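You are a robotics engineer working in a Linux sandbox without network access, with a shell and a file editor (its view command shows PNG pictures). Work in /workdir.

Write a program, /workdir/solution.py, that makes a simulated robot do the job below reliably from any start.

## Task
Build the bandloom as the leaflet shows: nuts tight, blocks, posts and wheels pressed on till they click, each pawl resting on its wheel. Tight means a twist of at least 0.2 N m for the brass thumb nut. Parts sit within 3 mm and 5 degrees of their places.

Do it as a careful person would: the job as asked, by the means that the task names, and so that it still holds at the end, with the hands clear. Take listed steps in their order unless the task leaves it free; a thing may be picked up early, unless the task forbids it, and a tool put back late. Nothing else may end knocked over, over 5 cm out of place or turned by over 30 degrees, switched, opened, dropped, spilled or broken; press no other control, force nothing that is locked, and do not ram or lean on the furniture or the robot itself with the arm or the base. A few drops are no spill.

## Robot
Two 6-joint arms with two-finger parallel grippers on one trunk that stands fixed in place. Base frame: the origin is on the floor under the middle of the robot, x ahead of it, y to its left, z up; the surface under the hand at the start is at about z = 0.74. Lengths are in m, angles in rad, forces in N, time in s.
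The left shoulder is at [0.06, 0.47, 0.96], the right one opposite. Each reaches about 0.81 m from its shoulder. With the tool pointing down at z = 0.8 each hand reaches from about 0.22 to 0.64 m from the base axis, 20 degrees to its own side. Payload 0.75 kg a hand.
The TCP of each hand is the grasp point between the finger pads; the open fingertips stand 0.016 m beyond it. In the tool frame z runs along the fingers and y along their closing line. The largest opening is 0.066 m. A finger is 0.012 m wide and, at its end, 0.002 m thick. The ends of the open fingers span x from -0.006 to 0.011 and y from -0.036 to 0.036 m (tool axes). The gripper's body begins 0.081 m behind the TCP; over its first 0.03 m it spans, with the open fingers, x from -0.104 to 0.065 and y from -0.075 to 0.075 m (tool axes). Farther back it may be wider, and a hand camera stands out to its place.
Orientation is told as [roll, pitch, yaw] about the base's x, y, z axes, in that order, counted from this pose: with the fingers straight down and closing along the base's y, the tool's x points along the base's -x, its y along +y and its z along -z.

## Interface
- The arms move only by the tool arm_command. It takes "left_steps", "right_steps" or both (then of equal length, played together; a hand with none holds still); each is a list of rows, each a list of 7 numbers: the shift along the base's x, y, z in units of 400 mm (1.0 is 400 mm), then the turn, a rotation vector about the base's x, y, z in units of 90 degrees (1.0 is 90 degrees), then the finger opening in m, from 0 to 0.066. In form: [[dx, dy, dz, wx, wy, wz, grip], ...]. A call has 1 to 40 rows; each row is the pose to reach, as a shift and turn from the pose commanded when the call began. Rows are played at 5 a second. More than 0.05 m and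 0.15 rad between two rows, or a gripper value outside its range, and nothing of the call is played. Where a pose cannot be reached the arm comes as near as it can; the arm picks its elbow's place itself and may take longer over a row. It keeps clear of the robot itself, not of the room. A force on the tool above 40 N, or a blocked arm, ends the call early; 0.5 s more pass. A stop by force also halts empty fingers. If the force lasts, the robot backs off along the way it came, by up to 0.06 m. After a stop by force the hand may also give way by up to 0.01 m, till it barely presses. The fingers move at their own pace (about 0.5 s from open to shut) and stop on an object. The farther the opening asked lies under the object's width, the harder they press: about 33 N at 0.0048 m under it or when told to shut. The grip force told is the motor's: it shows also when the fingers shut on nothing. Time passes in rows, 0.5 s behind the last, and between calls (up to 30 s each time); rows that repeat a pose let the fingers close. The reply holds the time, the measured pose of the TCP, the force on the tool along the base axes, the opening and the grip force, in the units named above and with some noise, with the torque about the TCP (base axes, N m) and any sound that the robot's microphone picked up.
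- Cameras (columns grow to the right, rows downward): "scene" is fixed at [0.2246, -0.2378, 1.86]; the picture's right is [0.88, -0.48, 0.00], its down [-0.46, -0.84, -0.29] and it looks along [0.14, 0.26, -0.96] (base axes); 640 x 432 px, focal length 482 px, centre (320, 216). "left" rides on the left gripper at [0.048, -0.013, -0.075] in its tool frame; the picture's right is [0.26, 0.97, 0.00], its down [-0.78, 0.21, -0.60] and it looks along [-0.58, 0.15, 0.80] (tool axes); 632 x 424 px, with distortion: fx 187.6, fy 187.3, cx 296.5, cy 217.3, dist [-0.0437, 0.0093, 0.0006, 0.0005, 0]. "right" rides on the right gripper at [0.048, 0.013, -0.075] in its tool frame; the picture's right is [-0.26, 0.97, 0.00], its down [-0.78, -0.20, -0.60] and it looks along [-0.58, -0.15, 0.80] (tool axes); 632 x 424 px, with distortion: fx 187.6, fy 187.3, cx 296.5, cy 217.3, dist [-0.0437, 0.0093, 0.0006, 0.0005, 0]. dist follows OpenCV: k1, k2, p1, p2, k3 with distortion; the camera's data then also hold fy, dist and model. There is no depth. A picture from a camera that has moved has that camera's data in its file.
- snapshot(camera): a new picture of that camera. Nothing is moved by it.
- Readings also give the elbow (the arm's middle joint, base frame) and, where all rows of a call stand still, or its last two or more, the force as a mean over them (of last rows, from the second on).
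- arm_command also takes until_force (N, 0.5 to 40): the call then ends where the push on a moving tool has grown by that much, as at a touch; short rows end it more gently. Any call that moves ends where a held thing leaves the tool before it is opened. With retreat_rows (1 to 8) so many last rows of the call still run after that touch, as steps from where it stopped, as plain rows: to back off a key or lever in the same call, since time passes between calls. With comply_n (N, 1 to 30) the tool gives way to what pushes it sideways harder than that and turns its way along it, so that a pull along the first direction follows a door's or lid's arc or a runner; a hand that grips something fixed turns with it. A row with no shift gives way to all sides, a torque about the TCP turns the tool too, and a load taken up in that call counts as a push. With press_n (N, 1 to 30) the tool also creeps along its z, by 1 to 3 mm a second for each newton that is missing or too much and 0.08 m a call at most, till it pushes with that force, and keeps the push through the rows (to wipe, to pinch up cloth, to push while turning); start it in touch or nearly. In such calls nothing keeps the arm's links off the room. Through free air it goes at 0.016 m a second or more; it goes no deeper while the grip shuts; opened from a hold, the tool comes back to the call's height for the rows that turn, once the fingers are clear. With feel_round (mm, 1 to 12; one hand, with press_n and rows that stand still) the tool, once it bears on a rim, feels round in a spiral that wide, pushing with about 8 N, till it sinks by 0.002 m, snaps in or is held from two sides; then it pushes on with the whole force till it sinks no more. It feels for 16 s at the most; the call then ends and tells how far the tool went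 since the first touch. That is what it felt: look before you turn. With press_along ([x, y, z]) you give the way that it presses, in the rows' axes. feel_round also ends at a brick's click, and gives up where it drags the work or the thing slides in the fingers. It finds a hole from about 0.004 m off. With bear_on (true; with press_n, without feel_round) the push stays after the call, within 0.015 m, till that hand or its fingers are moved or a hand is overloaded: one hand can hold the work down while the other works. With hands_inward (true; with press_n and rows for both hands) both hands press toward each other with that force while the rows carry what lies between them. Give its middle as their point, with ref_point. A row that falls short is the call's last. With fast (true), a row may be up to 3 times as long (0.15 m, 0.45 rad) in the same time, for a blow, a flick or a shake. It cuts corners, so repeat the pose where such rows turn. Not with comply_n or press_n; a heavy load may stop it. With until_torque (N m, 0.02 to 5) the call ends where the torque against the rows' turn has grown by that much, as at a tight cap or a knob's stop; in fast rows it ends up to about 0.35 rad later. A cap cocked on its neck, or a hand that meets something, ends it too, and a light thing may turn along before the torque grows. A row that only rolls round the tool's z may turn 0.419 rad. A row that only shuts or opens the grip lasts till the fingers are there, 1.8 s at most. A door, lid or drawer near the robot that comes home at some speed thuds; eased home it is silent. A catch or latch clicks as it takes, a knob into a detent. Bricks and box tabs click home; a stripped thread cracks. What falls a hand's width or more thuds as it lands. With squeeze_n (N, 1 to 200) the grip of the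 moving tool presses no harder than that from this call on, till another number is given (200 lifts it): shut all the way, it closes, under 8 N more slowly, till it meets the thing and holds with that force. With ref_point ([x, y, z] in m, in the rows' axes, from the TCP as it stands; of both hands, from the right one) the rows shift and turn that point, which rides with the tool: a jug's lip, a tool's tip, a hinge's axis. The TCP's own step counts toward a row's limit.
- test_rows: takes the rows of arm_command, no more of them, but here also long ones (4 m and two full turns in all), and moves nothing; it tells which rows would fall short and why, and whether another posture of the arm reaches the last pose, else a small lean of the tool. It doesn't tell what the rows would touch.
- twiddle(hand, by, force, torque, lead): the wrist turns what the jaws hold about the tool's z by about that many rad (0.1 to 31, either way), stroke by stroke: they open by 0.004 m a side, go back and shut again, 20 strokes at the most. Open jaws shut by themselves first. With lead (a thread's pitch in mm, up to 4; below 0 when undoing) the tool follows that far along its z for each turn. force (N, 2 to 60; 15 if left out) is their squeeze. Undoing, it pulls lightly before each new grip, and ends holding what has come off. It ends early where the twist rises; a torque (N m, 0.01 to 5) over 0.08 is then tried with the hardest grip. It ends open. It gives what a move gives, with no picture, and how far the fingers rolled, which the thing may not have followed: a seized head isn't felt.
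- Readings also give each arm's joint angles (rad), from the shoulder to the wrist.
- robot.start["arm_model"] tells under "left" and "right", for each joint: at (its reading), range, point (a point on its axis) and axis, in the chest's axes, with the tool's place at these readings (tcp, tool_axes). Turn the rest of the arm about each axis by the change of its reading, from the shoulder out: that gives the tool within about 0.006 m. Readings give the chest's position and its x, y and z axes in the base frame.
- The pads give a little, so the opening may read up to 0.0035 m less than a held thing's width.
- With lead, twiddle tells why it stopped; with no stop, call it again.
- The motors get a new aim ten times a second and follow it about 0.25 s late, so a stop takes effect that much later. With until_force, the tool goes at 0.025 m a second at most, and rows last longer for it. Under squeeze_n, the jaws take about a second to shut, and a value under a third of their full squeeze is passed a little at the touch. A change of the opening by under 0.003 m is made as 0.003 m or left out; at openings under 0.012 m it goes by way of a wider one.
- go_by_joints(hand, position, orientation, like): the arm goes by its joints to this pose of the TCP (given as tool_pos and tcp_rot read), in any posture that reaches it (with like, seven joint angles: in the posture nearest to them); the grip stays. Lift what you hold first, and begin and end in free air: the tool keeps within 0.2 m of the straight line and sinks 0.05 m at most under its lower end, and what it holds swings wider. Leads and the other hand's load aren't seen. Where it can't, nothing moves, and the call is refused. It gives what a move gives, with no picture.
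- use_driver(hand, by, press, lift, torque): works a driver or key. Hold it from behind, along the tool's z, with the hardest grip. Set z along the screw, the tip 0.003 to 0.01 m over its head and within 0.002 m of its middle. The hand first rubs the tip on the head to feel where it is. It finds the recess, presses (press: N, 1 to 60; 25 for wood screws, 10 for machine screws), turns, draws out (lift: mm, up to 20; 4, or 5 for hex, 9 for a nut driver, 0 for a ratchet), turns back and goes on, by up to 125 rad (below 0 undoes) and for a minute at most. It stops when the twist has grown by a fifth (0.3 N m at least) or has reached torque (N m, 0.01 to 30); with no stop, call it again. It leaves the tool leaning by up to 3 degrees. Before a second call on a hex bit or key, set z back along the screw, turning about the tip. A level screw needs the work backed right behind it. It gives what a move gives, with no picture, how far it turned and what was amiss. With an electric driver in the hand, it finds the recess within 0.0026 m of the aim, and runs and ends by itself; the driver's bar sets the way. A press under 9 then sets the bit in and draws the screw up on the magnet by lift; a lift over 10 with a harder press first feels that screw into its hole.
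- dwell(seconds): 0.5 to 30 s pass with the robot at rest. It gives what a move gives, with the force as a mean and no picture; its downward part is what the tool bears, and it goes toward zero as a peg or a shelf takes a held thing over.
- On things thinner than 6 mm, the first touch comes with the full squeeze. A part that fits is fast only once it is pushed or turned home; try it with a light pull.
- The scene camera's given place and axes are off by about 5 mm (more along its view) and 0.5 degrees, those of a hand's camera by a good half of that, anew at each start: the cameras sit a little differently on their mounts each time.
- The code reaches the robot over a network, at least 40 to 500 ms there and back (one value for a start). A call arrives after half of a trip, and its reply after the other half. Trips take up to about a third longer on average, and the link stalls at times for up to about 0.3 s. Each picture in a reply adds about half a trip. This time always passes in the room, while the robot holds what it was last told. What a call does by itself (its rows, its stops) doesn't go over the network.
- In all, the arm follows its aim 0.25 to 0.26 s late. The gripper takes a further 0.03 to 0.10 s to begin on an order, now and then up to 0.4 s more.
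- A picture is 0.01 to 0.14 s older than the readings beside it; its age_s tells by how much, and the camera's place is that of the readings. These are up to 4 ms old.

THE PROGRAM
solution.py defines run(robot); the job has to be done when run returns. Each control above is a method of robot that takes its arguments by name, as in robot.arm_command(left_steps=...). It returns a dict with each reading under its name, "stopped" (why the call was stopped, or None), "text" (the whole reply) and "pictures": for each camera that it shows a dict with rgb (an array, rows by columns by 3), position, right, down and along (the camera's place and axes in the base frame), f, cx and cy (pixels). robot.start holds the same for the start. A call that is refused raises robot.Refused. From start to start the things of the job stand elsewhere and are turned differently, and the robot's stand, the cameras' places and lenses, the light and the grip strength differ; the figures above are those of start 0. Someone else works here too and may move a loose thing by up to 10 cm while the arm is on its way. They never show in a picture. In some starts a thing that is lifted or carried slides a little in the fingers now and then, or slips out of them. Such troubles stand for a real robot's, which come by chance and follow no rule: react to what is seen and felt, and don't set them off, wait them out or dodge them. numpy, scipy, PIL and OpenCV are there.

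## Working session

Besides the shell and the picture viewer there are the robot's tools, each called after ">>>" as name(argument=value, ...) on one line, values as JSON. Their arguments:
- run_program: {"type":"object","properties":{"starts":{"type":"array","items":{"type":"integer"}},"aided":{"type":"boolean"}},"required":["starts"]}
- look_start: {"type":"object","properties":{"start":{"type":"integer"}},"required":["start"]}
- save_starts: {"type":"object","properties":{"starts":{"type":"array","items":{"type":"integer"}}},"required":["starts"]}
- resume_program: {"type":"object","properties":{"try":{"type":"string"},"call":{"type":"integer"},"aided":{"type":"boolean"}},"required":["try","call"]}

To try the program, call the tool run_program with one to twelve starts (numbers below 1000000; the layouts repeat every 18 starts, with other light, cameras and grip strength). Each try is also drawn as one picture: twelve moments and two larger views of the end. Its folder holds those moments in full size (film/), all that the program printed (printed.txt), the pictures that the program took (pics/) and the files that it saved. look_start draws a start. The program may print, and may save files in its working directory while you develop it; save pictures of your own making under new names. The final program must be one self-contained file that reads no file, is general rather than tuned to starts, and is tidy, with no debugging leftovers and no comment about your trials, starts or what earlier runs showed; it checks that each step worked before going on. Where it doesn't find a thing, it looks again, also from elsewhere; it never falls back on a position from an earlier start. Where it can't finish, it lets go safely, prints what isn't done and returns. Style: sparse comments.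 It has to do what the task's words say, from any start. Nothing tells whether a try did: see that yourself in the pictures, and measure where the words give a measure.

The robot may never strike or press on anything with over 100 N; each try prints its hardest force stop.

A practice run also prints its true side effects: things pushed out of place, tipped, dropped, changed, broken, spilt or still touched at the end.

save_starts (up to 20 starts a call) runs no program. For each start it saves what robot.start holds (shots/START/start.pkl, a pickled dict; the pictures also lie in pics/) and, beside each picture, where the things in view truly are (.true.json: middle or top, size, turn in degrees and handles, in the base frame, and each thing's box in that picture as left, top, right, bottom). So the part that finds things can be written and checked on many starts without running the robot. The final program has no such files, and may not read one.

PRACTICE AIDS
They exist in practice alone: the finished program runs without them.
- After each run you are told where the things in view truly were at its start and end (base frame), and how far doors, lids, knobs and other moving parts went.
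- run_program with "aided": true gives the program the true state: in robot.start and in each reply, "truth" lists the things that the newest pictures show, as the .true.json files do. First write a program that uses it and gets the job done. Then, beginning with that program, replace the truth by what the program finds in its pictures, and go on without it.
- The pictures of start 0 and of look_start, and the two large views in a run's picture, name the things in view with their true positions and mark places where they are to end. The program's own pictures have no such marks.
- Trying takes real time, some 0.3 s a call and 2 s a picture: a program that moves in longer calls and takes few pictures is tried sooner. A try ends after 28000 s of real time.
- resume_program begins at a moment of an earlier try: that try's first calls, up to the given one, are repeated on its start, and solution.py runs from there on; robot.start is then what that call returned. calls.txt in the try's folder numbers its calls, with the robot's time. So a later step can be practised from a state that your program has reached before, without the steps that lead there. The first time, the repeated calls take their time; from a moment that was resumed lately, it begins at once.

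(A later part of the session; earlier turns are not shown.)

View /tmp/a.png

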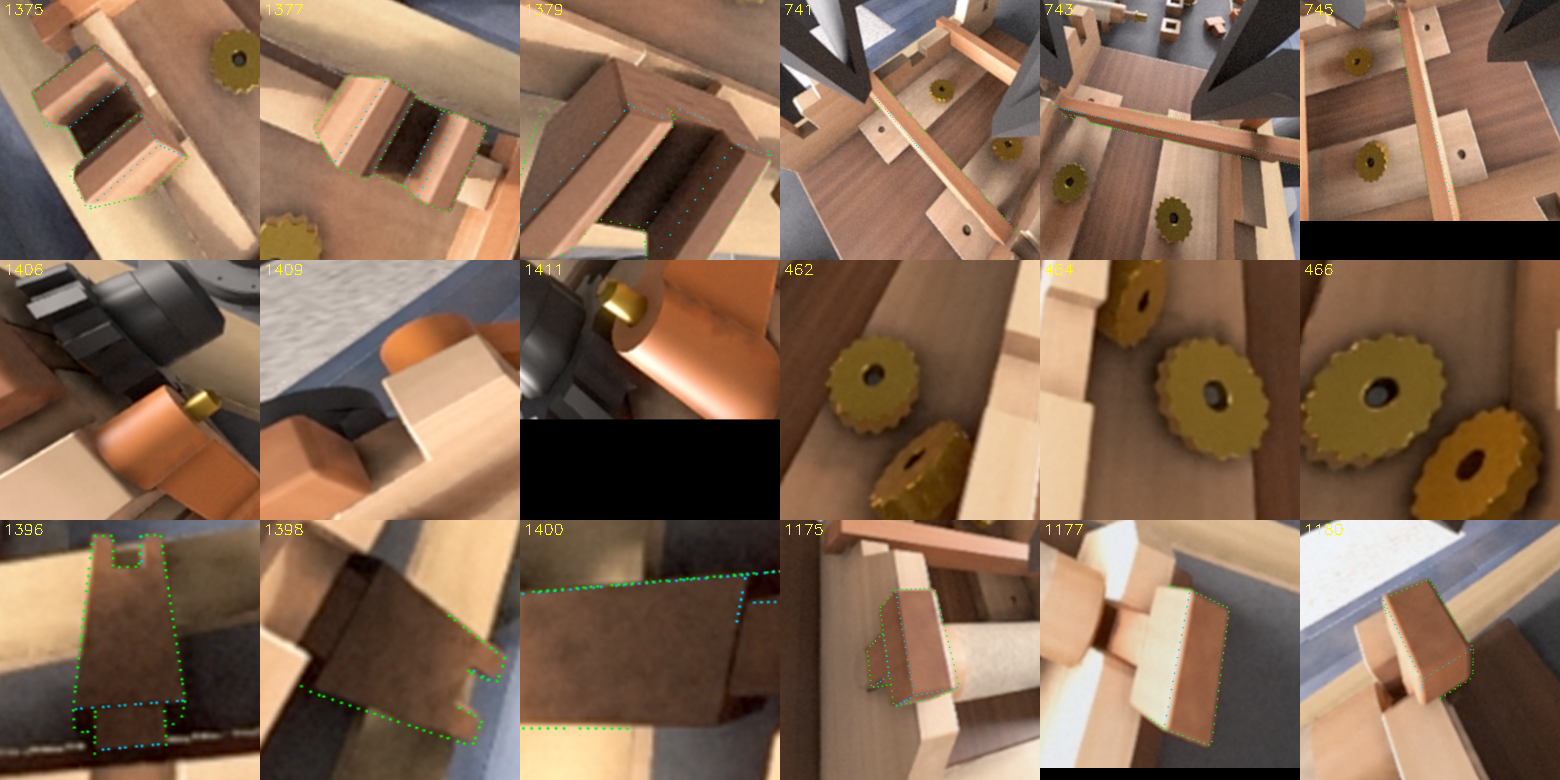

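```bash
cd /workdir; wc -l src/*.py; cat src/a_geom.py src/d_arm.py
```

```text
   276 src/a_geom.py
   196 src/b_parts.py
   246 src/c_see.py
   220 src/d_arm.py
   118 src/e_calibrate.py
   313 src/f_find.py
   101 src/g_room.py
   211 src/h_plan.py
   285 src/i_eyes.py
   193 src/j_hands.py
   327 src/k_build.py
    71 src/l_run.py
  2557 total
"""Builds the bandloom, passing parts from hand to hand until they lie right for their places.

Parts are found by fitting their edge models to the pictures. Lengths are in metres, shapes are given in millimetres.
"""
import contextlib
import copy
import functools
import itertools
import re

import cv2
import numpy as np
from scipy.linalg import block_diag
from scipy.optimize import linprog
from scipy.spatial import ConvexHull, KDTree
from scipy.spatial.transform import Rotation

MM = 1e-3
PI = np.pi
EX, EY, EZ = np.eye(3)


# ---------------------------------------------------------------- rigid motions

def unit(v):
    v = np.asarray(v, float)
    return v / np.maximum(np.linalg.norm(v, axis=-1, keepdims=True), 1e-12)


def norm(v):
    return float(np.linalg.norm(v))


def expm(w):
    w = np.array(w, float)
    if w.ndim == 1:
        return cv2.Rodrigues(w)[0]
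    return Rotation.from_rotvec(w.reshape(-1, 3)).as_matrix().reshape(w.shape + (3,))


def logm(R):
    return Rotation.from_matrix(R).as_rotvec()


def pose(R=np.eye(3), p=np.zeros(3)):
    """One pose, or a stack of them; the helpers below take stacks too."""
    p = np.asarray(p)
    T = np.zeros(max(R.shape[:-2], p.shape[:-1], key=len) + (4, 4))
    T[..., :3, :3], T[..., :3, 3], T[..., 3, 3] = R, p, 1
    return T


def shift(x=0.0, y=0.0, z=0.0):
    return pose(p=(x, y, z))


def at_mm(x=0.0, y=0.0, z=0.0):
    return shift(x * MM, y * MM, z * MM)


def turn(axis, angle):
    return pose(expm(np.multiply.outer(angle, axis)))


def inv(T):
    R = np.swapaxes(T[..., :3, :3], -1, -2)
    return pose(R, -(R @ T[..., :3, 3:])[..., 0])


def apply(T, P):
    P = np.asarray(P)
    return P @ np.swapaxes(T[..., :3, :3], -1, -2) + (T[..., :3, 3] if P.ndim == 1 else T[..., None, :3, 3])


def moved(T, d):
    return pose(T[..., :3, :3], T[..., :3, 3] + d)


def nudged(T, x):
    """T shifted by x[:3] and turned by x[3:] about its own origin, both in world axes."""
    return pose(expm(x[..., 3:]) @ T[..., :3, :3], T[..., :3, 3] + x[..., :3])


def diff(A, B):
    """The x for which nudged(B, x) is A."""
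    return np.concatenate([A[..., :3, 3] - B[..., :3, 3], logm(A[..., :3, :3] @ np.swapaxes(B[..., :3, :3], -1, -2))], -1)


def between(A, B, s):
    return nudged(A, np.multiply.outer(s, diff(B, A)))


def grid(*axes):
    return np.stack(np.meshgrid(*axes, indexing='ij'), -1).reshape(-1, len(axes))


def best_of(scores):
    return np.unravel_index(np.argmax(scores), np.shape(scores))


def heading(v):
    return float(np.arctan2(v[1], v[0]))


def angle(a, b):
    return np.arccos(np.clip((unit(a) * unit(b)).sum(-1), -1, 1))


def swing(a, b):
    """The least rotation that takes the direction a to b."""
    axis = np.cross(a, b)
    return expm(unit(axis if norm(axis) > 1e-9 else np.cross(a, (0.6, 0.64, 0.48))) * angle(a, b))


# ---------------------------------------------------------------- shapes

UPRIGHT = turn(EX, PI / 2)


class Shape:
    """Convex pieces for sight lines and collisions, and sampled edges for matching pictures."""

    def __init__(self, step=2.0):
        self.step = step
        self.hulls, self.rows, self.lines, self.skins = [], [], 0, {}

    def count(self, length):
        return max(1, int(round(length / self.step)))

    def edge(self, a, b, n1, n2, smooth=False, line=None):
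        n = self.count(norm(b - a) / MM)
        self.lines += line is None
        P = a + (np.arange(n)[:, None] + 0.5) / n * (b - a)
        rest = np.r_[unit(b - a), n1, n2, smooth, self.lines, norm(b - a) / n]
        self.rows.append(np.c_[P, np.tile(rest, (n, 1))])

    def prism(self, outline, z0, z1, at=np.eye(4), solid=True, hole=False):
        """A counter-clockwise outline drawn out from z0 to z1."""
        Q = np.array(outline, float)
        lo, hi = (apply(at, np.c_[Q, np.full(len(Q), z)] * MM) for z in (z0, z1))
        up = at[:3, 2]
        N = np.cross(unit(np.roll(lo, -1, 0) - lo), up) * (-1 if hole else 1)
        for P, cap in ((lo, -up), (hi, up)):
            for i in range(len(Q)):
                self.edge(P[i], P[(i + 1) % len(Q)], N[i], cap, line=None if N[i] @ N[i - 1] < 0.9 or i == 0 else 0)
        for i in range(len(Q)):
            self.edge(lo[i], hi[i], N[i - 1], N[i], smooth=N[i] @ N[i - 1] > 0.9)
        if solid and not hole:
            for piece in convex_pieces(Q):
                self.hulls.append(np.r_[lo[piece], hi[piece]])
        return self

    def box(self, x0, x1, y0, y1, z0, z1, at=np.eye(4), **how):
        return self.prism([(x0, y0), (x1, y0), (x1, y1), (x0, y1)], z0, z1, at, **how)

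    def lathe(self, profile, at=np.eye(4), solid=True):
        """A profile of (radius, height) pairs, from the bottom up, turned round z."""
        Q = np.array(profile, float)
        n = int(np.clip(8 * round(Q[:, 0].max() / 2.5), 16, 40))
        D = unit(np.diff(np.r_[[[0, Q[0, 1]]], Q, [[0, Q[-1, 1]]]], axis=0))

        def ring(r, z, a, origin=1.0):
            return np.c_[r * np.cos(a), r * np.sin(a), np.full(len(a), z)] @ at[:3, :3].T + at[:3, 3] * origin

        a = np.arange(n + 1) * 2 * PI / n
        N = [ring(d[1], -d[0], a + PI / n, 0.0) for d in D]
        rings = [ring(r * MM * (1 + 3.3 / n ** 2), z * MM, a) for r, z in Q]
        for k, P in enumerate(rings):
            for i in range(n):
                self.edge(P[i], P[i + 1], N[k][i], N[k + 1][i], line=0 if i else None)
            if k and Q[k, 1] > Q[k - 1, 1] + 0.01:
                for i in range(n):
                    self.edge(rings[k - 1][i + 1], P[i + 1], N[k][i], N[k][i + 1], smooth=True)
                if solid:
                    self.hulls.append(np.r_[rings[k - 1][:n:n // 8], P[:n:n // 8]] if n < 24 else
                                      np.concatenate([ring(r * MM, z * MM, np.arange(12) * PI / 6) for r, z in Q[k - 1:k + 1]]))
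        return self

    def circle(self, r, z, at=np.eye(4), facing=1):
        """The mouth of a hole."""
        a = np.arange(13) * PI / 6
        P = apply(at, np.c_[r * 1.023 * np.cos(a), r * 1.023 * np.sin(a), np.full(13, z)] * MM)
        for i in range(12):
            self.edge(P[i], P[i + 1], at[:3, 2] * facing, at[:3, 2] * facing, line=0 if i else None)
        return self

    def solid(self, points, at=np.eye(4)):
        self.hulls.append(apply(at, np.array(points, float) * MM))
        return self

    def block(self, xs, ys, zs, at=np.eye(4)):
        """A box that takes up room but has no edges to match."""
        return self.solid(grid(xs, ys, zs), at)

    def done(self):
        E = np.concatenate(self.rows) if self.rows else np.zeros((0, 15))
        self.P, self.T, self.N1, self.N2 = (E[:, i:i + 3] for i in (0, 3, 6, 9))
        self.smooth, self.line, self.length = E[:, 12] > 0, E[:, 13].astype(int), E[:, 14]
        planes = [ConvexHull(h).equations for h in self.hulls]
        planes = [p[np.unique(p.round(5), axis=0, return_index=True)[1]] for p in planes]
        self.planes = np.concatenate(planes).astype(np.float32)
        self.first = np.cumsum([0] + [len(p) for p in planes[:-1]])
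        self.corners = np.concatenate(self.hulls)
        self.corners = self.corners[ConvexHull(self.corners).vertices]
        self.lo, self.hi = self.corners.min(0), self.corners.max(0)
        self.middle = (self.lo + self.hi) / 2
        self.exposed = self.distance(self.P + (self.N1 + self.N2) * 3e-4) > -1e-4 if len(self.hulls) > 1 else np.ones(len(E), bool)
        self.radius = np.linalg.norm(self.corners - self.middle, axis=1).max()
        return self

    def skin(self, spacing):
        """Points all over the surface."""
        if spacing not in self.skins:
            corners, points = np.concatenate(self.hulls), []
            for h in self.hulls:
                for a, b, c in h[ConvexHull(h).simplices]:
                    n = int(1.5 * max(norm(a - b), norm(b - c), norm(a - c)) / spacing) + 1
                    i, j = np.triu_indices(n + 1)
                    points.append(a + np.outer(i, b - a) / n + np.outer(n - j, c - a) / n)
            P = np.concatenate([P[self.distance(P) > -1e-4] for P in [corners] + points])
            P = P[np.unique(np.floor(P / spacing + 0.37), axis=0, return_index=True)[1]]
            self.skins[spacing] = np.unique(np.r_[self.corners, P], axis=0)
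        return self.skins[spacing]

    def distance(self, P):
        """A lower bound of each point's distance to the shape, negative inside."""
        d = self.planes[:, :3] @ P.T.astype(np.float32) + self.planes[:, 3:]
        return np.maximum.reduceat(d, self.first, axis=0).min(0)

    def hides(self, P, eye, grow=-0.00025):
        """Which of the sight lines from the eye to P pass through the shape."""
        out = np.zeros(len(P), bool)
        ray = P - eye
        with np.errstate(divide='ignore', invalid='ignore'):
            u, v = (self.lo - abs(grow) - eye) / ray, (self.hi + abs(grow) - eye) / ray
            near = np.flatnonzero(np.fmax(np.minimum(u, v).max(1), 0) < np.fmin(np.maximum(u, v).min(1), 1))
            if len(near):
                a = (self.planes[:, :3] @ eye + self.planes[:, 3] - grow).astype(np.float32)[:, None]
                b = self.planes[:, :3] @ ray[near].T.astype(np.float32) + np.float32(1e-12)
                t = -a / b
                enter = np.maximum.reduceat(np.where(b < 0, t, 0), self.first, axis=0)
                leave = np.minimum.reduceat(np.where(b > 0, t, 1), self.first, axis=0)
                out[near] = (np.maximum(enter, 0) < np.minimum(leave, 1)).any(0)
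        return out


def convex_pieces(Q):
    """Index lists of convex polygons that tile the counter-clockwise outline Q."""
    def bend(a, b, c):
        return (b[0] - a[0]) * (c[1] - b[1]) - (b[1] - a[1]) * (c[0] - b[0])

    def convex(ids):
        return all(bend(Q[ids[i - 2]], Q[ids[i - 1]], Q[ids[i]]) > -1e-9 for i in range(len(ids)))

    left, pieces = list(range(len(Q))), []
    while not convex(left):
        ears = []
        for i in range(len(left)):
            a, b, c = ids = left[i - 1], left[i], left[(i + 1) % len(left)]
            if bend(Q[a], Q[b], Q[c]) > 1e-9 and not any(
                    min(bend(Q[a], Q[b], Q[j]), bend(Q[b], Q[c], Q[j]), bend(Q[c], Q[a], Q[j])) > -1e-9
                    for j in left if j not in ids):
                ears.append((norm(Q[a] - Q[c]), list(ids)))
        pieces.append(min(ears)[1])
        left.remove(pieces[-1][1])
    pieces.append(left)
    merged = True
    while merged:
        merged = False
        for a, b in itertools.combinations(pieces, 2):
            both = sorted(set(a + b))
            if len(both) == len(a) + len(b) - 2 and convex(both):
                pieces = [p for p in pieces if p is not a and p is not b] + [both]
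                merged = True
                break
    return pieces


# ---------------------------------------------------------------- arms

LOW = np.array([-2.2, -1.7, 0.55, -2.3, 0.25, -3.0])
HIGH = np.array([2.2, 1.15, 2.8, 2.3, 2.1, 3.0])
SOFTNESS = np.array([2.7, 2.65, 2.75, 7.0, 7.5, 20.0]) * 1e-3
DOWN = np.diag([-1.0, 1.0, -1.0])
ELBOW, FORE, HAND = np.array([0.06, 0, 0.3]), 0.3, 0.2

# What is calibrated: joint offsets, the arm's foot, the camera's mount, and flex under weight.
SPREAD = np.array([25, 12, 8, 50, 28, 45, 3, 3, 3, 6, 8, 4, 0.6, 0.6, 0.6, 1.5, 2, 1.5, 0, 1, 2.5, 2, 2, 0]) * 1e-3 + 1e-7


def links(q):
    """Poses of the upper arm, the forearm, the wrist and the tool, seen from the shoulder."""
    upper = turn(EZ, q[..., 0]) @ turn(EY, q[..., 1])
    fore = upper @ pose(p=ELBOW) @ turn(EY, q[..., 2])
    wrist = fore @ shift(z=FORE) @ turn(EZ, q[..., 3])
    return upper, fore, wrist, wrist @ turn(EY, q[..., 4]) @ turn(EZ, q[..., 5]) @ shift(z=HAND)


def jacobian(q):
    upper, fore, wrist, tool = (T[..., :3, :] for T in links(q))
    axes = np.stack([upper[..., 1] * 0 + EZ, upper[..., 1], fore[..., 1], fore[..., 2], wrist[..., 1], tool[..., 2]], -2)
    points = np.stack([T[..., 3] for T in (upper, upper, fore, wrist, wrist, wrist)], -2)
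    return np.swapaxes(np.concatenate([np.cross(axes, tool[..., None, :, 3] - points), axes], -1), -1, -2)


def weight_torques(q, load=0.0):
    a, b = q[..., 1], q[..., 1] + q[..., 2]
    c4, s4, c5, s5 = np.cos(q[..., 3]), np.sin(q[..., 3]), np.cos(q[..., 4]), np.sin(q[..., 4])
    hand = 0.7 + 2 * load
    elbow = (3.7 + 3 * load) * np.sin(b) + hand * (np.sin(b) * c5 + np.cos(b) * s5 * c4)
    shoulder = elbow + (21.2 + 10 * load) * (0.06 * np.cos(a) + 0.3 * np.sin(a))
    return np.stack([0 * a, shoulder, elbow, -hand * np.sin(b) * s5 * s4, hand * (np.sin(b) * c5 * c4 + np.cos(b) * s5), 0 * a], -1)


def joints_for(T):
    """The joint angles for tool poses seen from the shoulder; out of reach, the elbow is straight."""
    w = T[..., :3, 3] - HAND * T[..., :3, 2]
    upper, lean = norm(ELBOW), np.arctan2(ELBOW[0], ELBOW[2])
    bend = np.arccos(np.clip(((w * w).sum(-1) - upper ** 2 - FORE ** 2) / (2 * upper * FORE), -1, 1))
    q1 = np.arctan2(w[..., 1], w[..., 0])
    q2 = np.arctan2(np.hypot(w[..., 0], w[..., 1]), w[..., 2]) - np.arctan2(FORE * np.sin(bend), upper + FORE * np.cos(bend)) - lean
    c1, s1, c, s = (f(a)[..., None] for a in (q1, q2 + bend + lean) for f in (np.cos, np.sin))
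    out = c1 * T[..., 0, :3] + s1 * T[..., 1, :3]
    x, y, z = c * out - s * T[..., 2, :3], c1 * T[..., 1, :3] - s1 * T[..., 0, :3], s * out + c * T[..., 2, :3]
    return np.stack([q1, q2, bend + lean, np.arctan2(y[..., 2], x[..., 2]), np.arccos(np.clip(z[..., 2], -1, 1)),
                     np.arctan2(z[..., 1], -z[..., 0])], -1)


def slack(q):
    """How far the joints are from their nearest limit."""
    return np.minimum(q - LOW, HIGH - q).min(-1)


class Arm:
    """One arm. q holds its joint readings, aim the joint angles that it is told to keep."""

    def __init__(self, robot, side, heard):
        self.robot, self.side, self.sign, self.heard = robot, side, 1 if side == 'left' else -1, heard
        self.senses = np.array([-self.sign, 1, 1, -self.sign, 1, -self.sign])
        model = robot.start['arm_model'][side]
        self.shoulder = np.array(robot.start['chest position']) + model['point'][1]
        self.errors, self.usual = np.zeros((2, len(SPREAD)))
        self.grip, self.bias = WIDEST, np.eye(4)
        self.held, self.hold, self.width, self.load = None, None, 0.0, 0.0
        self.edges, self.adrift = np.zeros((2, 6)), 0.0
        self.read(robot.start)
        self.lens = View(robot.start['pictures'][side])
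        self.mount = inv(links(self.q)[3]) @ moved(self.lens.T, -self.shoulder)
        self.aim = self.q + self.lead(self.q, 0)

    def read(self, reply):
        key = self.side + '_'
        q = np.delete(reply[key + 'joint angles'], 2) * self.senses
        told = pose(Rotation.from_euler('xyz', reply[key + 'tcp_rot']).as_matrix() @ DOWN, reply[key + 'tool_pos'] - self.shoulder)
        weights = np.r_[[8.0] * 3, [1.0] * 3]
        A, b = np.r_[jacobian(q) * weights[:, None], np.eye(6)], np.r_[diff(told, links(q)[3]) * weights, np.zeros(6)]
        self.q = q + np.linalg.lstsq(A, b, rcond=None)[0]
        self.gap, self.squeeze = reply[key + 'finger_gap'], reply[key + 'grasp_force']
        self.force, self.torque = np.array(reply[key + 'contact_force']), np.array(reply[key + 'ft_torque'])
        self.stopped = reply['stopped'] or ('out of reach' if 'hand out of reach' in reply['text'] else None)
        self.heard += re.findall('snap|click|pop', ' '.join(re.findall('heard:(.*)', reply['text'])))

    def foot(self, errors):
        return self.bias @ pose(expm(errors[9:12]), self.shoulder + errors[6:9])

    def frames(self, q, errors=None):
        e = self.errors if errors is None else errors
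        return [self.foot(e) @ T for T in links(q + e[:6] + e[18:] * weight_torques(q, self.load))]

    def tool(self, q=None):
        return self.frames(self.q if q is None else q)[3]

    def solids(self, q=None):
        upper, fore, _, tool = self.frames(self.q if q is None else q)
        held = [(self.held.shape, tool @ self.hold)] if self.held else []
        return held + hand_solids(tool, self.gap) + [(FOREARM, fore), (UPPER_ARM, upper)]

    def eye(self, errors=None):
        """The camera's pose in the tool's frame."""
        return nudged(self.mount, (self.errors if errors is None else errors)[12:18])

    def camera(self, q, errors=None):
        return self.frames(q, errors)[3] @ self.eye(errors)

    def joints(self, T):
        q = joints_for(inv(self.foot(self.errors)) @ T) - self.errors[:6]
        return q - self.errors[18:] * weight_torques(q, self.load)

    def lead(self, q, way):
        """How far the aim has to lie from q against weight, and against friction when the joints move that way."""
        torque = weight_torques(q, self.load)
        friction = (np.array([5.2, 2.0, 7.3, 2.6, 1.4, 3.8]) + np.array([0, 1.35, 0, 0, 0, 0]) * abs(torque)) * 1e-3
        return -SOFTNESS * torque + way * friction + (self.edges[0] * (1 - way) + self.edges[1] * (1 + way)) / 2

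    def pushing(self, q, force):
        """The aim with which the tool pushes so hard at q."""
        give = SOFTNESS * (jacobian(q)[:3].T @ force)
        return q + self.lead(q, np.clip(give / 0.003, -1, 1)) + give

    def play(self, aims, grip=None, widest_turn=0.142, **how):
        """Sends the arm along the aims, one row each."""
        self.grip = self.grip if grip is None else float(np.clip(grip, 0, WIDEST))
        T = links(np.array([self.aim, *aims]))[3]
        steps = np.linalg.norm(diff(T[1:], T[:-1]).reshape(-1, 2, 3), axis=2) / (0.047, widest_turn)
        aims = np.concatenate([np.linspace(a, b, int(n) + 2)[1:] for a, b, n in zip([self.aim, *aims], aims, steps.max(1))])
        for i in range(0, len(aims), 40):
            part = aims[i:i + 40]
            rows = diff(links(part)[3], links(self.aim)[3]) / np.r_[[0.4] * 3, [PI / 2] * 3]
            reply = self.robot.arm_command(**{self.side + '_steps': np.c_[rows, np.full(len(rows), self.grip)].tolist()}, **how)
            self.read(reply)
            self.aim = part[-1]
            log('play', self.side, self.aim, self.q, reply)  #dbg
            if self.stopped:
                self.aim, self.adrift = self.q + self.lead(self.q, 0), 1.0
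                return False
        return True

    def go_by_joints(self, q):
        """Also makes the aim known again after the robot has changed it by itself."""
        aim = q + self.lead(q, 0)
        T = links(aim)[3]
        try:
            self.read(self.robot.go_by_joints(
                hand=self.side, position=(T[:3, 3] + self.shoulder).tolist(), like=np.insert(aim * self.senses, 2, 0).tolist(),
                orientation=Rotation.from_matrix(T[:3, :3] @ DOWN).as_euler('xyz').tolist()))
        except self.robot.Refused:
            return self.glide([q])
        self.aim, self.adrift = aim, 0.0
        return True

    def glide(self, path, speed=0.04, rest=True, push=np.zeros(3), **how):
        """Follows joint waypoints, at most `speed` a row, and stops with friction made good; push is a force to end with."""
        q, aims, way = self.q, [], np.zeros(6)
        for goal, speed in zip(path, np.broadcast_to(speed, len(path))):
            probe = links(q + np.linspace(0, 1, 9)[:, None] * (goal - q))[3]
            step = diff(probe[1:], probe[:-1]) * 8
            n = max(np.linalg.norm(step[:, :3], axis=1).max() / speed, np.linalg.norm(step[:, 3:], axis=1).max() / min(0.12, 8 * speed))
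            way = np.clip((goal - q) / 0.0006, -1, 1)
            qs = q + np.linspace(0, 1, int(n) + 2)[1:, None] * (goal - q)
            aims += list(qs + self.lead(qs, way))
            aims.append(aims[-1])
            q = goal
        if push.any():
            aims += list(np.linspace(aims[-1], self.pushing(q, push), int(norm(push) / 4) + 2)[1:])
        aims += [aims[-1]] * (1 + push.any())
        if rest:
            aims += list(np.linspace(aims[-1], q + self.lead(q, 0), int(norm(push) / 15) + 2)[1:])
        self.way = way
        log('glide', self.side, self.q, q, way, aims[-1], push, self.load)  #dbg
        return self.play(aims, **how)

    def settle(self, goal, tolerance=0.0008, tries=3):
        """Creeps to joint angles in free air, learning the joints' friction on the way."""
        for _ in range(tries):
            miss = diff(links(goal)[3], links(self.q)[3])
            if norm(miss[:3]) < tolerance and norm(miss[3:]) < 12 * tolerance:
                return True
            self.glide([goal], 0.004)
            self.learn(goal)
        return False

    def learn(self, goal):
        short = np.clip(goal - self.q, -0.01, 0.01)
        self.aim, self.adrift = self.aim - 0.7 * self.adrift * short, 0.5 * self.adrift
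        self.edges = np.clip(self.edges + 0.2 * short * np.clip([0.2 - self.way, 0.2 + self.way], 0.2, 1) * abs(self.way), -0.006, 0.006)

    def steer(self, miss):
        """Shifts all later aims against a miss of the tool, as far as it exceeds the usual scatter."""
        step = unit(miss) * np.clip(0.7 * (norm(miss) - 0.0007), 0, 0.002)
        self.aim = self.aim + np.linalg.solve(jacobian(self.q), np.r_[step, 0, 0, 0])
        self.adrift = max(self.adrift, min(1.0, 300 * norm(step)))

    def roll(self, to):
        """Turns the last joint alone."""
        rolls = np.linspace(self.aim[5], to, int(abs(to - self.aim[5]) / 0.38) + 2)
        return self.play([np.r_[self.aim[:5], x] for x in np.r_[rolls[1:], to]], widest_turn=0.41)

    def sweep(self, path, force, **how):
        """Follows close joint waypoints, one a row, with a steady push."""
        way = np.clip(np.gradient(path, axis=0) / 0.0002, -1, 1)
        aims = path + self.lead(path, way) + SOFTNESS * (force @ jacobian(path)[:, :3])
        return self.play([*aims[1:], aims[-1]], **how)

    def set_grip(self, gap, **how):
        return self.play([self.aim] * 3, gap, **how)

    def snapshot(self):
        view = View(self.robot.snapshot(camera=self.side)['pictures'][self.side])
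        view.arm, view.gap = self, self.gap
        view.q = self.q = joints_for(moved(view.T, -self.shoulder) @ inv(self.mount))
        return self.locate(view)

    def locate(self, view):
        view.T, view.covered = self.camera(view.q), np.zeros_like(view.covered)
        view.cover([(RAIL, self.tool(view.q))] + hand_solids(self.tool(view.q), view.gap)[1:])
        return view
```

```bash
cd /workdir; cat src/i_eyes.py
```

```text
# ---------------------------------------------------------------- moving about and looking

LEANS = [(0, 0, 0)] + [(t * np.cos(a), t * np.sin(a), 0) for t in (0.3, 0.6, 0.85) for a in np.arange(8) * PI / 4]
STANCES = (expm(LEANS)[:, None] @ ROUND[::2, :3, :3] @ DOWN).reshape(-1, 3, 3)
RESTING, HELD = (0.001, 0.001, 0.0004, 0.02, 0.02, 0.04), (0.0015, 0.0003, 0.0012, 0.02, 0.05, 0.02)
NEAR, FAR = np.array([0.24, -0.56]), np.array([0.77, 0.84])


class Mishap(Exception):
    """Something did not go as meant."""


class Stuck(Mishap):
    """No grasp will do."""


class Eyes:
    """The arms with their cameras, and what is known of the table. The mat is the first of the things."""

    def __init__(self, robot):
        self.robot, self.heard = robot, []
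        self.arms = [Arm(robot, side, self.heard) for side in ('left', 'right')]
        self.things, self.loom, self.still, self.duds, self.scene = [], [], [], [], None
        self.rng, self.failures, self.trying, self.shunned = np.random.default_rng(0), 0, None, []

    @property
    def base(self):
        return self.loom[0]

    @property
    def held(self):
        return [arm.held for arm in self.arms if arm.held][:1]

    def other(self, arm):
        return self.arms[arm.sign > 0]

    def loose(self, kind=None):
        return [t for t in self.things if t.kind in ([kind] if kind else KINDS) and t not in self.loom and not t.in_hand]

    def room(self, *without, arm=None, floor=TABLE):
        return Room([t for t in self.things if t not in without and not t.in_hand], self.other(arm).solids() if arm else (), floor)

    def scenery(self):
        return self.things + [Thing(LIMBS[shape], T) for arm in self.arms for shape, T in [(RAIL, arm.tool())] + hand_solids(arm.tool(), arm.gap)[1:]]

    def check(self, arm):
        """After a move: notes where the held part is, and whether it is still there."""
        thing = arm.held
        if thing:
            thing.T = arm.tool() @ arm.hold
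            if arm.gap < 0.6 * arm.width or 'left the tool' in str(arm.stopped):
                thing.T = rested(thing.kind, thing.T, self.things)
                arm.held, arm.load, arm.stopped, thing.in_hand, thing.lost = None, 0.0, 'empty', False, True
                raise Mishap(f'the {thing.kind.name} slipped out')
        if arm.stopped:
            raise Mishap(f'the {arm.side} arm stopped: {arm.stopped}')

    def travel(self, arm, T, grip=None, floor=TABLE):
        arm.bias, arm.gap = np.eye(4), arm.gap if grip is None else grip
        path = route(arm, arm.joints(T), self.room(arm=arm, floor=floor))
        if path is None:
            raise Mishap(f'no way for the {arm.side} arm')
        arm.glide(path, grip=grip)
        self.check(arm)
        if norm((arm.tool() - T)[:3, 3]) > 0.009 and norm(arm.force) < 12:
            log('say', 'ADRIFT', arm.side, mm(diff(arm.tool(), T)))  #dbg
            arm.aim, arm.adrift = arm.q + arm.lead(arm.q, 0), 1.0
            self.line(arm, T)

    def line(self, arm, T, speed=0.01, **how):
        arm.glide(list(arm.joints(between(arm.tool(), T, np.array([0.5, 1])))), speed, **how)
        self.check(arm)

    def settle(self, arm, T, tolerance=0.0008, tries=3):
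        arm.settle(arm.joints(T), tolerance, tries)
        self.check(arm)

    def park(self, arm, floor=TABLE):
        T = pose(expm(-1.1 * arm.sign * EZ) @ DOWN, (0.18, 0.23 * arm.sign, 1.0))
        if not arm.held and norm(arm.tool()[:3, 3] - T[:3, 3]) > 0.03:
            self.travel(arm, T, floor=floor)
        if not arm.held and arm.adrift:
            arm.go_by_joints(arm.joints(T))

    def overview(self):
        """A picture from the scene camera."""
        view = View(self.robot.snapshot(camera='scene')['pictures']['scene'])
        view.T = self.scene.T if self.scene else view.T
        view.cover([solid for arm in self.arms for solid in arm.solids()])
        return view

    def tour(self, arm, spots, count, height, seen=None, variety=0.3):
        """Pictures of the spots from so many places, with the hand above the height; `seen` adds up how well each was shown."""
        seen, views = np.zeros(len(spots)) if seen is None else seen, []
        hand = np.concatenate([apply(T, shape.corners) for shape, T in hand_solids(np.eye(4), WIDEST)])
        R, own = STANCES[self.rng.integers(len(STANCES), size=4000)], spots[np.argsort(-arm.sign * spots[:, 1])[:len(spots) * 3 // 5 + 1]]
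        xy = own[self.rng.integers(len(own), size=len(R)), :2] + self.rng.normal(0, 0.04, (len(R), 2))
        T = pose(R, np.c_[xy, height + 0.02 - (R[:, 2] @ hand.T).min(1) + self.rng.exponential(0.03, len(R)) * (height < 0.82)])
        T = T[(slack(arm.joints(T)) > 0.08) & (T[:, 0, 3] > 0.24)][:1200]
        lens = copy.copy(arm.lens)
        lens.T = arm.eye()
        lens.cover(hand_solids(np.eye(4), WIDEST)[1:])
        X = apply(np.float32(inv(T @ arm.eye())), np.float32(spots))
        uv, far = lens.lens(X), np.linalg.norm(X, axis=2)
        shown = ((uv > 12) & (uv < lens.size - 12)).all(-1) & ~lens.covered.ravel()[lens.cells(uv)] & (X[..., 2] > 0.4 * far)
        worth = shown * ((T @ arm.eye())[:, 2:3, 3] - MAT) / far * (0.2 / far.clip(0.12)) ** 2 * min(1, len(spots) / 100 + 0.2)
        room, q, novelty = self.room(arm=arm), arm.joints(T), np.full(len(T), 1.5)
        self.park(self.other(arm))
        while len(views) < count and novelty.any():
            i = np.argmax((1 - np.exp(-worth)) @ np.exp(-seen) * novelty ** variety + 1e-9 * novelty)
            novelty[i] = 0
            if room.clearance(hand_solids(T[i], WIDEST), 0.025) >= 0.025:
                self.travel(arm, T[i], WIDEST, height)
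                views.append(arm.snapshot())
                seen += worth[i] * views[-1].open_to(spots, [t.solid for t in self.loom])
                novelty = np.minimum(novelty, np.linalg.norm((q - q[i]) * (1, 1, 1, 1, 1.3, 0.5), axis=1))
        self.park(arm, height)
        return views

    def survey(self):
        """Finds the mat and the base, calibrates the arms by them, and finds the parts."""
        for arm in self.arms:
            arm.go_by_joints(arm.joints(pose(expm(-1.1 * arm.sign * EZ) @ DOWN, (0.18, 0.23 * arm.sign, 1.0))))
        scene = self.scene = self.overview()
        mat, plate, leaflet = find_layout(scene)
        self.things = [mat, leaflet]
        spots = apply(mat.T, grid(np.arange(-0.17, 0.18, 0.04), np.arange(-0.43, 0.46, 0.04), [0.005]))
        seen, views = np.zeros(len(spots)), []
        for arm in self.arms:
            own = self.tour(arm, spots, 6, 0.86, seen, 1)
            fit_mount(arm, own)
            align_roughly(arm, [arm.locate(v) for v in own], scene, mat, plate)
            views += own
        mat, plate, _ = find_layout([scene] + [v.arm.locate(v) for v in views])
        for sigmas in ((9, 8, 7, 6, 5, 4), (4, 3, 3, 2, 2, 1.5)):
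            calibrate(self.arms, [v.arm.locate(v) for v in views], scene, [mat, plate], [plate], sigmas)
        log('say', 'survey fits %.2f %.2f' % (rate(mat, views, [plate]), rate(plate, views, [])))  #dbg
        if min(rate(mat, views, [plate]), rate(plate, views, [])) < 0.47:
            raise Mishap('the pictures do not agree on the mat and the base')
        self.loom = [max((Thing(BASE, T) for T in plate.T @ HALF_TURN), key=lambda base: rate(base, views, []))]
        self.things = [mat, leaflet, self.base] + [Thing(kind, mat.T @ T) for kind, T in FITTINGS]
        spots = apply(mat.T, grid(np.arange(-0.21, 0.24, 0.04), np.arange(-0.53, 0.66, 0.04), [0.005]))
        spots = spots[level_at(self.things, spots) < MAT + 0.005]
        seen = np.zeros(len(spots))
        views += self.tour(self.arms[1], spots[spots[:, 1] < mat.T[1, 3] + 0.1], 8, 0.835)
        views += self.tour(self.arms[0], spots[spots[:, 1] > mat.T[1, 3] - 0.1], 5, 0.86)
        for sigmas in ((3, 2, 2, 1.5, 1.2, 1), (3, 2.5, 2, 1.5, 1.5, 1.2)):
            calibrate(self.arms, views, scene, [mat, self.base] + [t for t in self.loose() if t.fit > 0.52], self.things, sigmas)
            for thing, (_, T) in zip(self.things[3:], FITTINGS):
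                thing.T = mat.T @ T
            self.things = [t for t in self.things if t.merit > 0.05]
            for thing in self.loose():
                refine(thing, best_views(views + [scene], thing, self.things, 6)[0], self.things)
            find(KINDS[1:], views + [scene], self.things, NEAR, FAR)
        for thing in self.loose():
            thing.lost = thing.merit < 0.04
        if self.lacking():
            self.search(self.lacking())
        self.still = self.loose()
        log('survey', self, views)  #dbg

    def find_loom(self, view, reach):
        """Seeks the loom within the reach of where it was, and moves it if it fits clearly better elsewhere."""
        def fitted(motion):
            loom = [Thing(t.kind, motion @ t.T) for t in self.loom]
            count, fit = adjust([(view, t) for t in loom[:3]], [loom], spread(FLAT), (4, 3, 2, 2, 1.5, 1.2), others + loom)[2].T
            return count @ fit / (count.sum() + 20), loom

        centre, others = pose(p=self.base.T[:3, 3]), [t for t in self.scenery() if t not in self.loom]
        step = 0.012 if hasattr(view, 'arm') else reach
        motions = (pose(p=box_of(reach, step))[:, None] @ centre @ turn(EZ, np.arange(-7, 8) * reach) @ inv(centre)).reshape(-1, 4, 4)
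        shifts = box_of(step / 2, 0.003)
        i, j = best_of(sum(edge_scores(view, t.shape, motions @ t.T, shifts, 3, 80) for t in self.loom[:3]))
        (kept, near), (fit, far) = fitted(np.eye(4)), fitted(moved(motions[i], shifts[j]))
        loom = far if fit > kept + 0.05 else near
        log('say', '  loom fit %.2f %.2f' % (kept, fit), mm(diff(loom[0].T, self.base.T)))  #dbg
        if hasattr(view, 'arm') or abs(loom[0].T - self.base.T)[:2].max(0) @ (0.15, 0, 0, 1) > 0.004:
            for thing, found in zip(self.loom, loom):
                thing.T = found.T

    def align(self, views, *free):
        """Fits the views, the loom and the free things to one another. Returns how well the loom fits."""
        marks = [t for t in self.things if t.kind in (SHEET, BASE) or t in free or t.kind in KINDS and not t.in_hand and not t.lost
                 and min(norm(t.centre - v.T[:3, 3]) for v in views) < 0.12 + t.shape.radius]
        prior = spread(*[(0.0015, 0.006)] * len(views), (0.001, 0.001, 0.0002, 0.001, 0.001, 0.005), *[RESTING] * len(free))
        fits = adjust([(v, t) for t in marks for v in views], [[v] for v in views] + [self.loom] + [[t] for t in free], prior,
                      (3, 2.5, 2, 1.5, 1.2, 1), self.scenery())[2].reshape(len(marks), len(views), 2)
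        for thing, (count, fit) in zip(marks, np.swapaxes(fits, 1, 2)):
            thing.fit = count @ fit / (count.sum() + 8)
        log('look', self, views[-1], marks)  #dbg
        count, fit = fits[[t in self.loom[:3] for t in marks]].reshape(-1, 2).T
        log('say', '  loom %d %.2f' % (count.sum(), count @ fit / (count.sum() + 1)))  #dbg
        return (count @ fit + 30) / (count.sum() + 30)

    def look(self, arm, *free):
        """Takes a picture with the hand, and corrects by it where the hand is, the free things, and the part in the hand."""
        view = arm.snapshot()
        before, poses = view.T, [t.T for t in free]
        if self.align([view], *free) < 0.42:
            view.T = before
            for thing, T in zip(free, poses):
                thing.T = T
            self.find_loom(view, 0.024)
            self.align([view], *free)
        arm.bias = view.T @ inv(before) @ arm.bias
        for thing in free:
            sharpen(thing, [view], self.scenery(), spread(RESTING))
        if arm.held:
            self.look_in_hand(arm, view)
        return view

    def look_in_hand(self, arm, view):
        thing, tool, scenery, sigmas = arm.held, arm.tool(), self.scenery(), (6, 5, 4, 3, 2, 1.5, 1.2, 1)
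        R, T = tool[:3, :3], tool @ arm.hold
        motion = np.block([[R, np.cross(R.T, apply(T, thing.kind.centre) - apply(tool, TIP)).T], [0 * R, R]])
        prior = motion @ spread(HELD) @ motion.T
        found = fitted(thing, T, [view], scenery, prior, sigmas)
        if found.fit < 0.55:
            poses = tool @ pose(expm(grid((0, -0.2, 0.2), np.arange(-0.64, 0.65, 0.08), [0])), TIP) @ pose(p=-TIP) @ arm.hold
            shifts = grid(np.arange(-5, 6), [0], np.arange(-5, 6)) * 0.0025 @ R.T
            scores = edge_scores(view, thing.shape, poses, shifts, 3, 80)
            slid = fittest(fitted(thing, moved(poses[i], shifts[np.argmax(scores[i])]), [view], scenery, prior, sigmas)
                           for i in np.argsort(-scores.max(1))[:5])
            found = slid if slid.fit > found.fit + 0.08 else found
        thing.T, thing.fit = thing.kind.nearest(found.T, T), found.fit
        sharpen(thing, [view], scenery, prior)
        log('hold', self, view, diff(inv(tool) @ thing.T, arm.hold), thing.fit)  #dbg
        arm.hold = inv(tool) @ thing.T

    def lacking(self):
        return [kind for kind in KINDS if sum(t.kind is kind for t in self.things) < kind.count]

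    def gather(self, lo, hi, count, height):
        """About so many pictures of the ground between two corners, each arm taking those on its side."""
        spots, views = grid(*[np.linspace(a, b, int((b - a) / 0.04) + 2) for a, b in zip(lo, hi)], [MAT + 0.02]), []
        for arm in self.arms:
            side = (spots[:, 1] - 0.03) * arm.sign
            own = spots[side > -0.08 if hi[1] - lo[1] > 0.15 else np.full(len(side), side.mean() > 0)]
            views += self.tour(arm, own, int(np.ceil(count * len(own) / len(spots))), height) if len(own) else []
        for view in views:
            self.align([view])
        return views

    def search(self, kinds):
        """Looks over the whole table for the lacking parts of these kinds."""
        find(kinds, self.gather(NEAR, FAR, 12, MAT + 0.1) + [self.overview()], self.things, NEAR - 0.05, FAR + 0.05, 0.3, self.duds)
        log('say', 'search', [(t.kind.name, t.centre, round(t.merit, 2)) for t in self.things[-2:] if t.kind in kinds])  #dbg

    def refind(self, thing):
        """Seeks a lost thing where it was, then farther round; till then it stays an obstacle."""
        kind, views, others = thing.kind, [], [t for t in self.things if t is not thing]
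        turns = grid([0], [0], [0], *[np.array([0, -1, 1]) * min(0.25, 0.01 / kind.shape.radius)] * 3)
        for reach, count, doubt in ((0.02, 3, 0), (0.11, 5, 0.1)):
            lo, hi = (np.clip(thing.centre[:2] + sign * (reach + kind.shape.radius / 2), NEAR, FAR) for sign in (-1, 1))
            views += self.gather(lo, hi, count, MAT + (0.1 if kind.shape.radius > 0.03 else 0.07))
            found = seek(kind, nudged(thing.T, turns), box_of(0.008, 0.004, (-0.008, -0.004, 0, 0.004)), views, others)
            if found and found.fit > 0.5 and strain(found, others) < 0.003:
                others.append(found)
            else:
                find([kind], views + [self.overview()], others, lo - 0.05, hi + 0.05, doubt, self.duds)
            log('say', 'refind', kind.name, reach, '%.2f' % (found.fit if found else 0), [(t.centre, round(t.merit, 2)) for t in others[len(self.things) - 1:]])  #dbg
            if len(others) >= len(self.things):
                self.things = others
                return
        self.things = others
        self.search([kind])

    def take_stock(self):
        """With both hands out of the way, sees what has moved since the last time, and finds whatever is lost."""
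        for arm in self.arms:
            self.park(arm)
        old, self.scene = self.scene, self.overview()
        self.find_loom(self.scene, 0.04)
        change = (tones(cv2.blur(self.scene.rgb, (2, 2))) - tones(cv2.blur(old.rgb, (2, 2)))) / np.float32([0.14, 0.1, 0.35])
        for thing in self.loose():
            P = apply(thing.T, thing.shape.skin(0.004))
            P = P[self.scene.open_to(P, in_front(old, thing, self.things)) & old.open_to(P)]
            if len(P) and thing in self.still and np.mean(abs(sample(change, old.project(P))).max(1) > 1) > 0.45:
                thing.lost = True
        for thing in [t for t in self.loose() if t.lost and not self.held]:
            log('say', 'lost', thing.kind.name, thing.centre)  #dbg
            self.refind(thing)
        self.still = self.loose()
```

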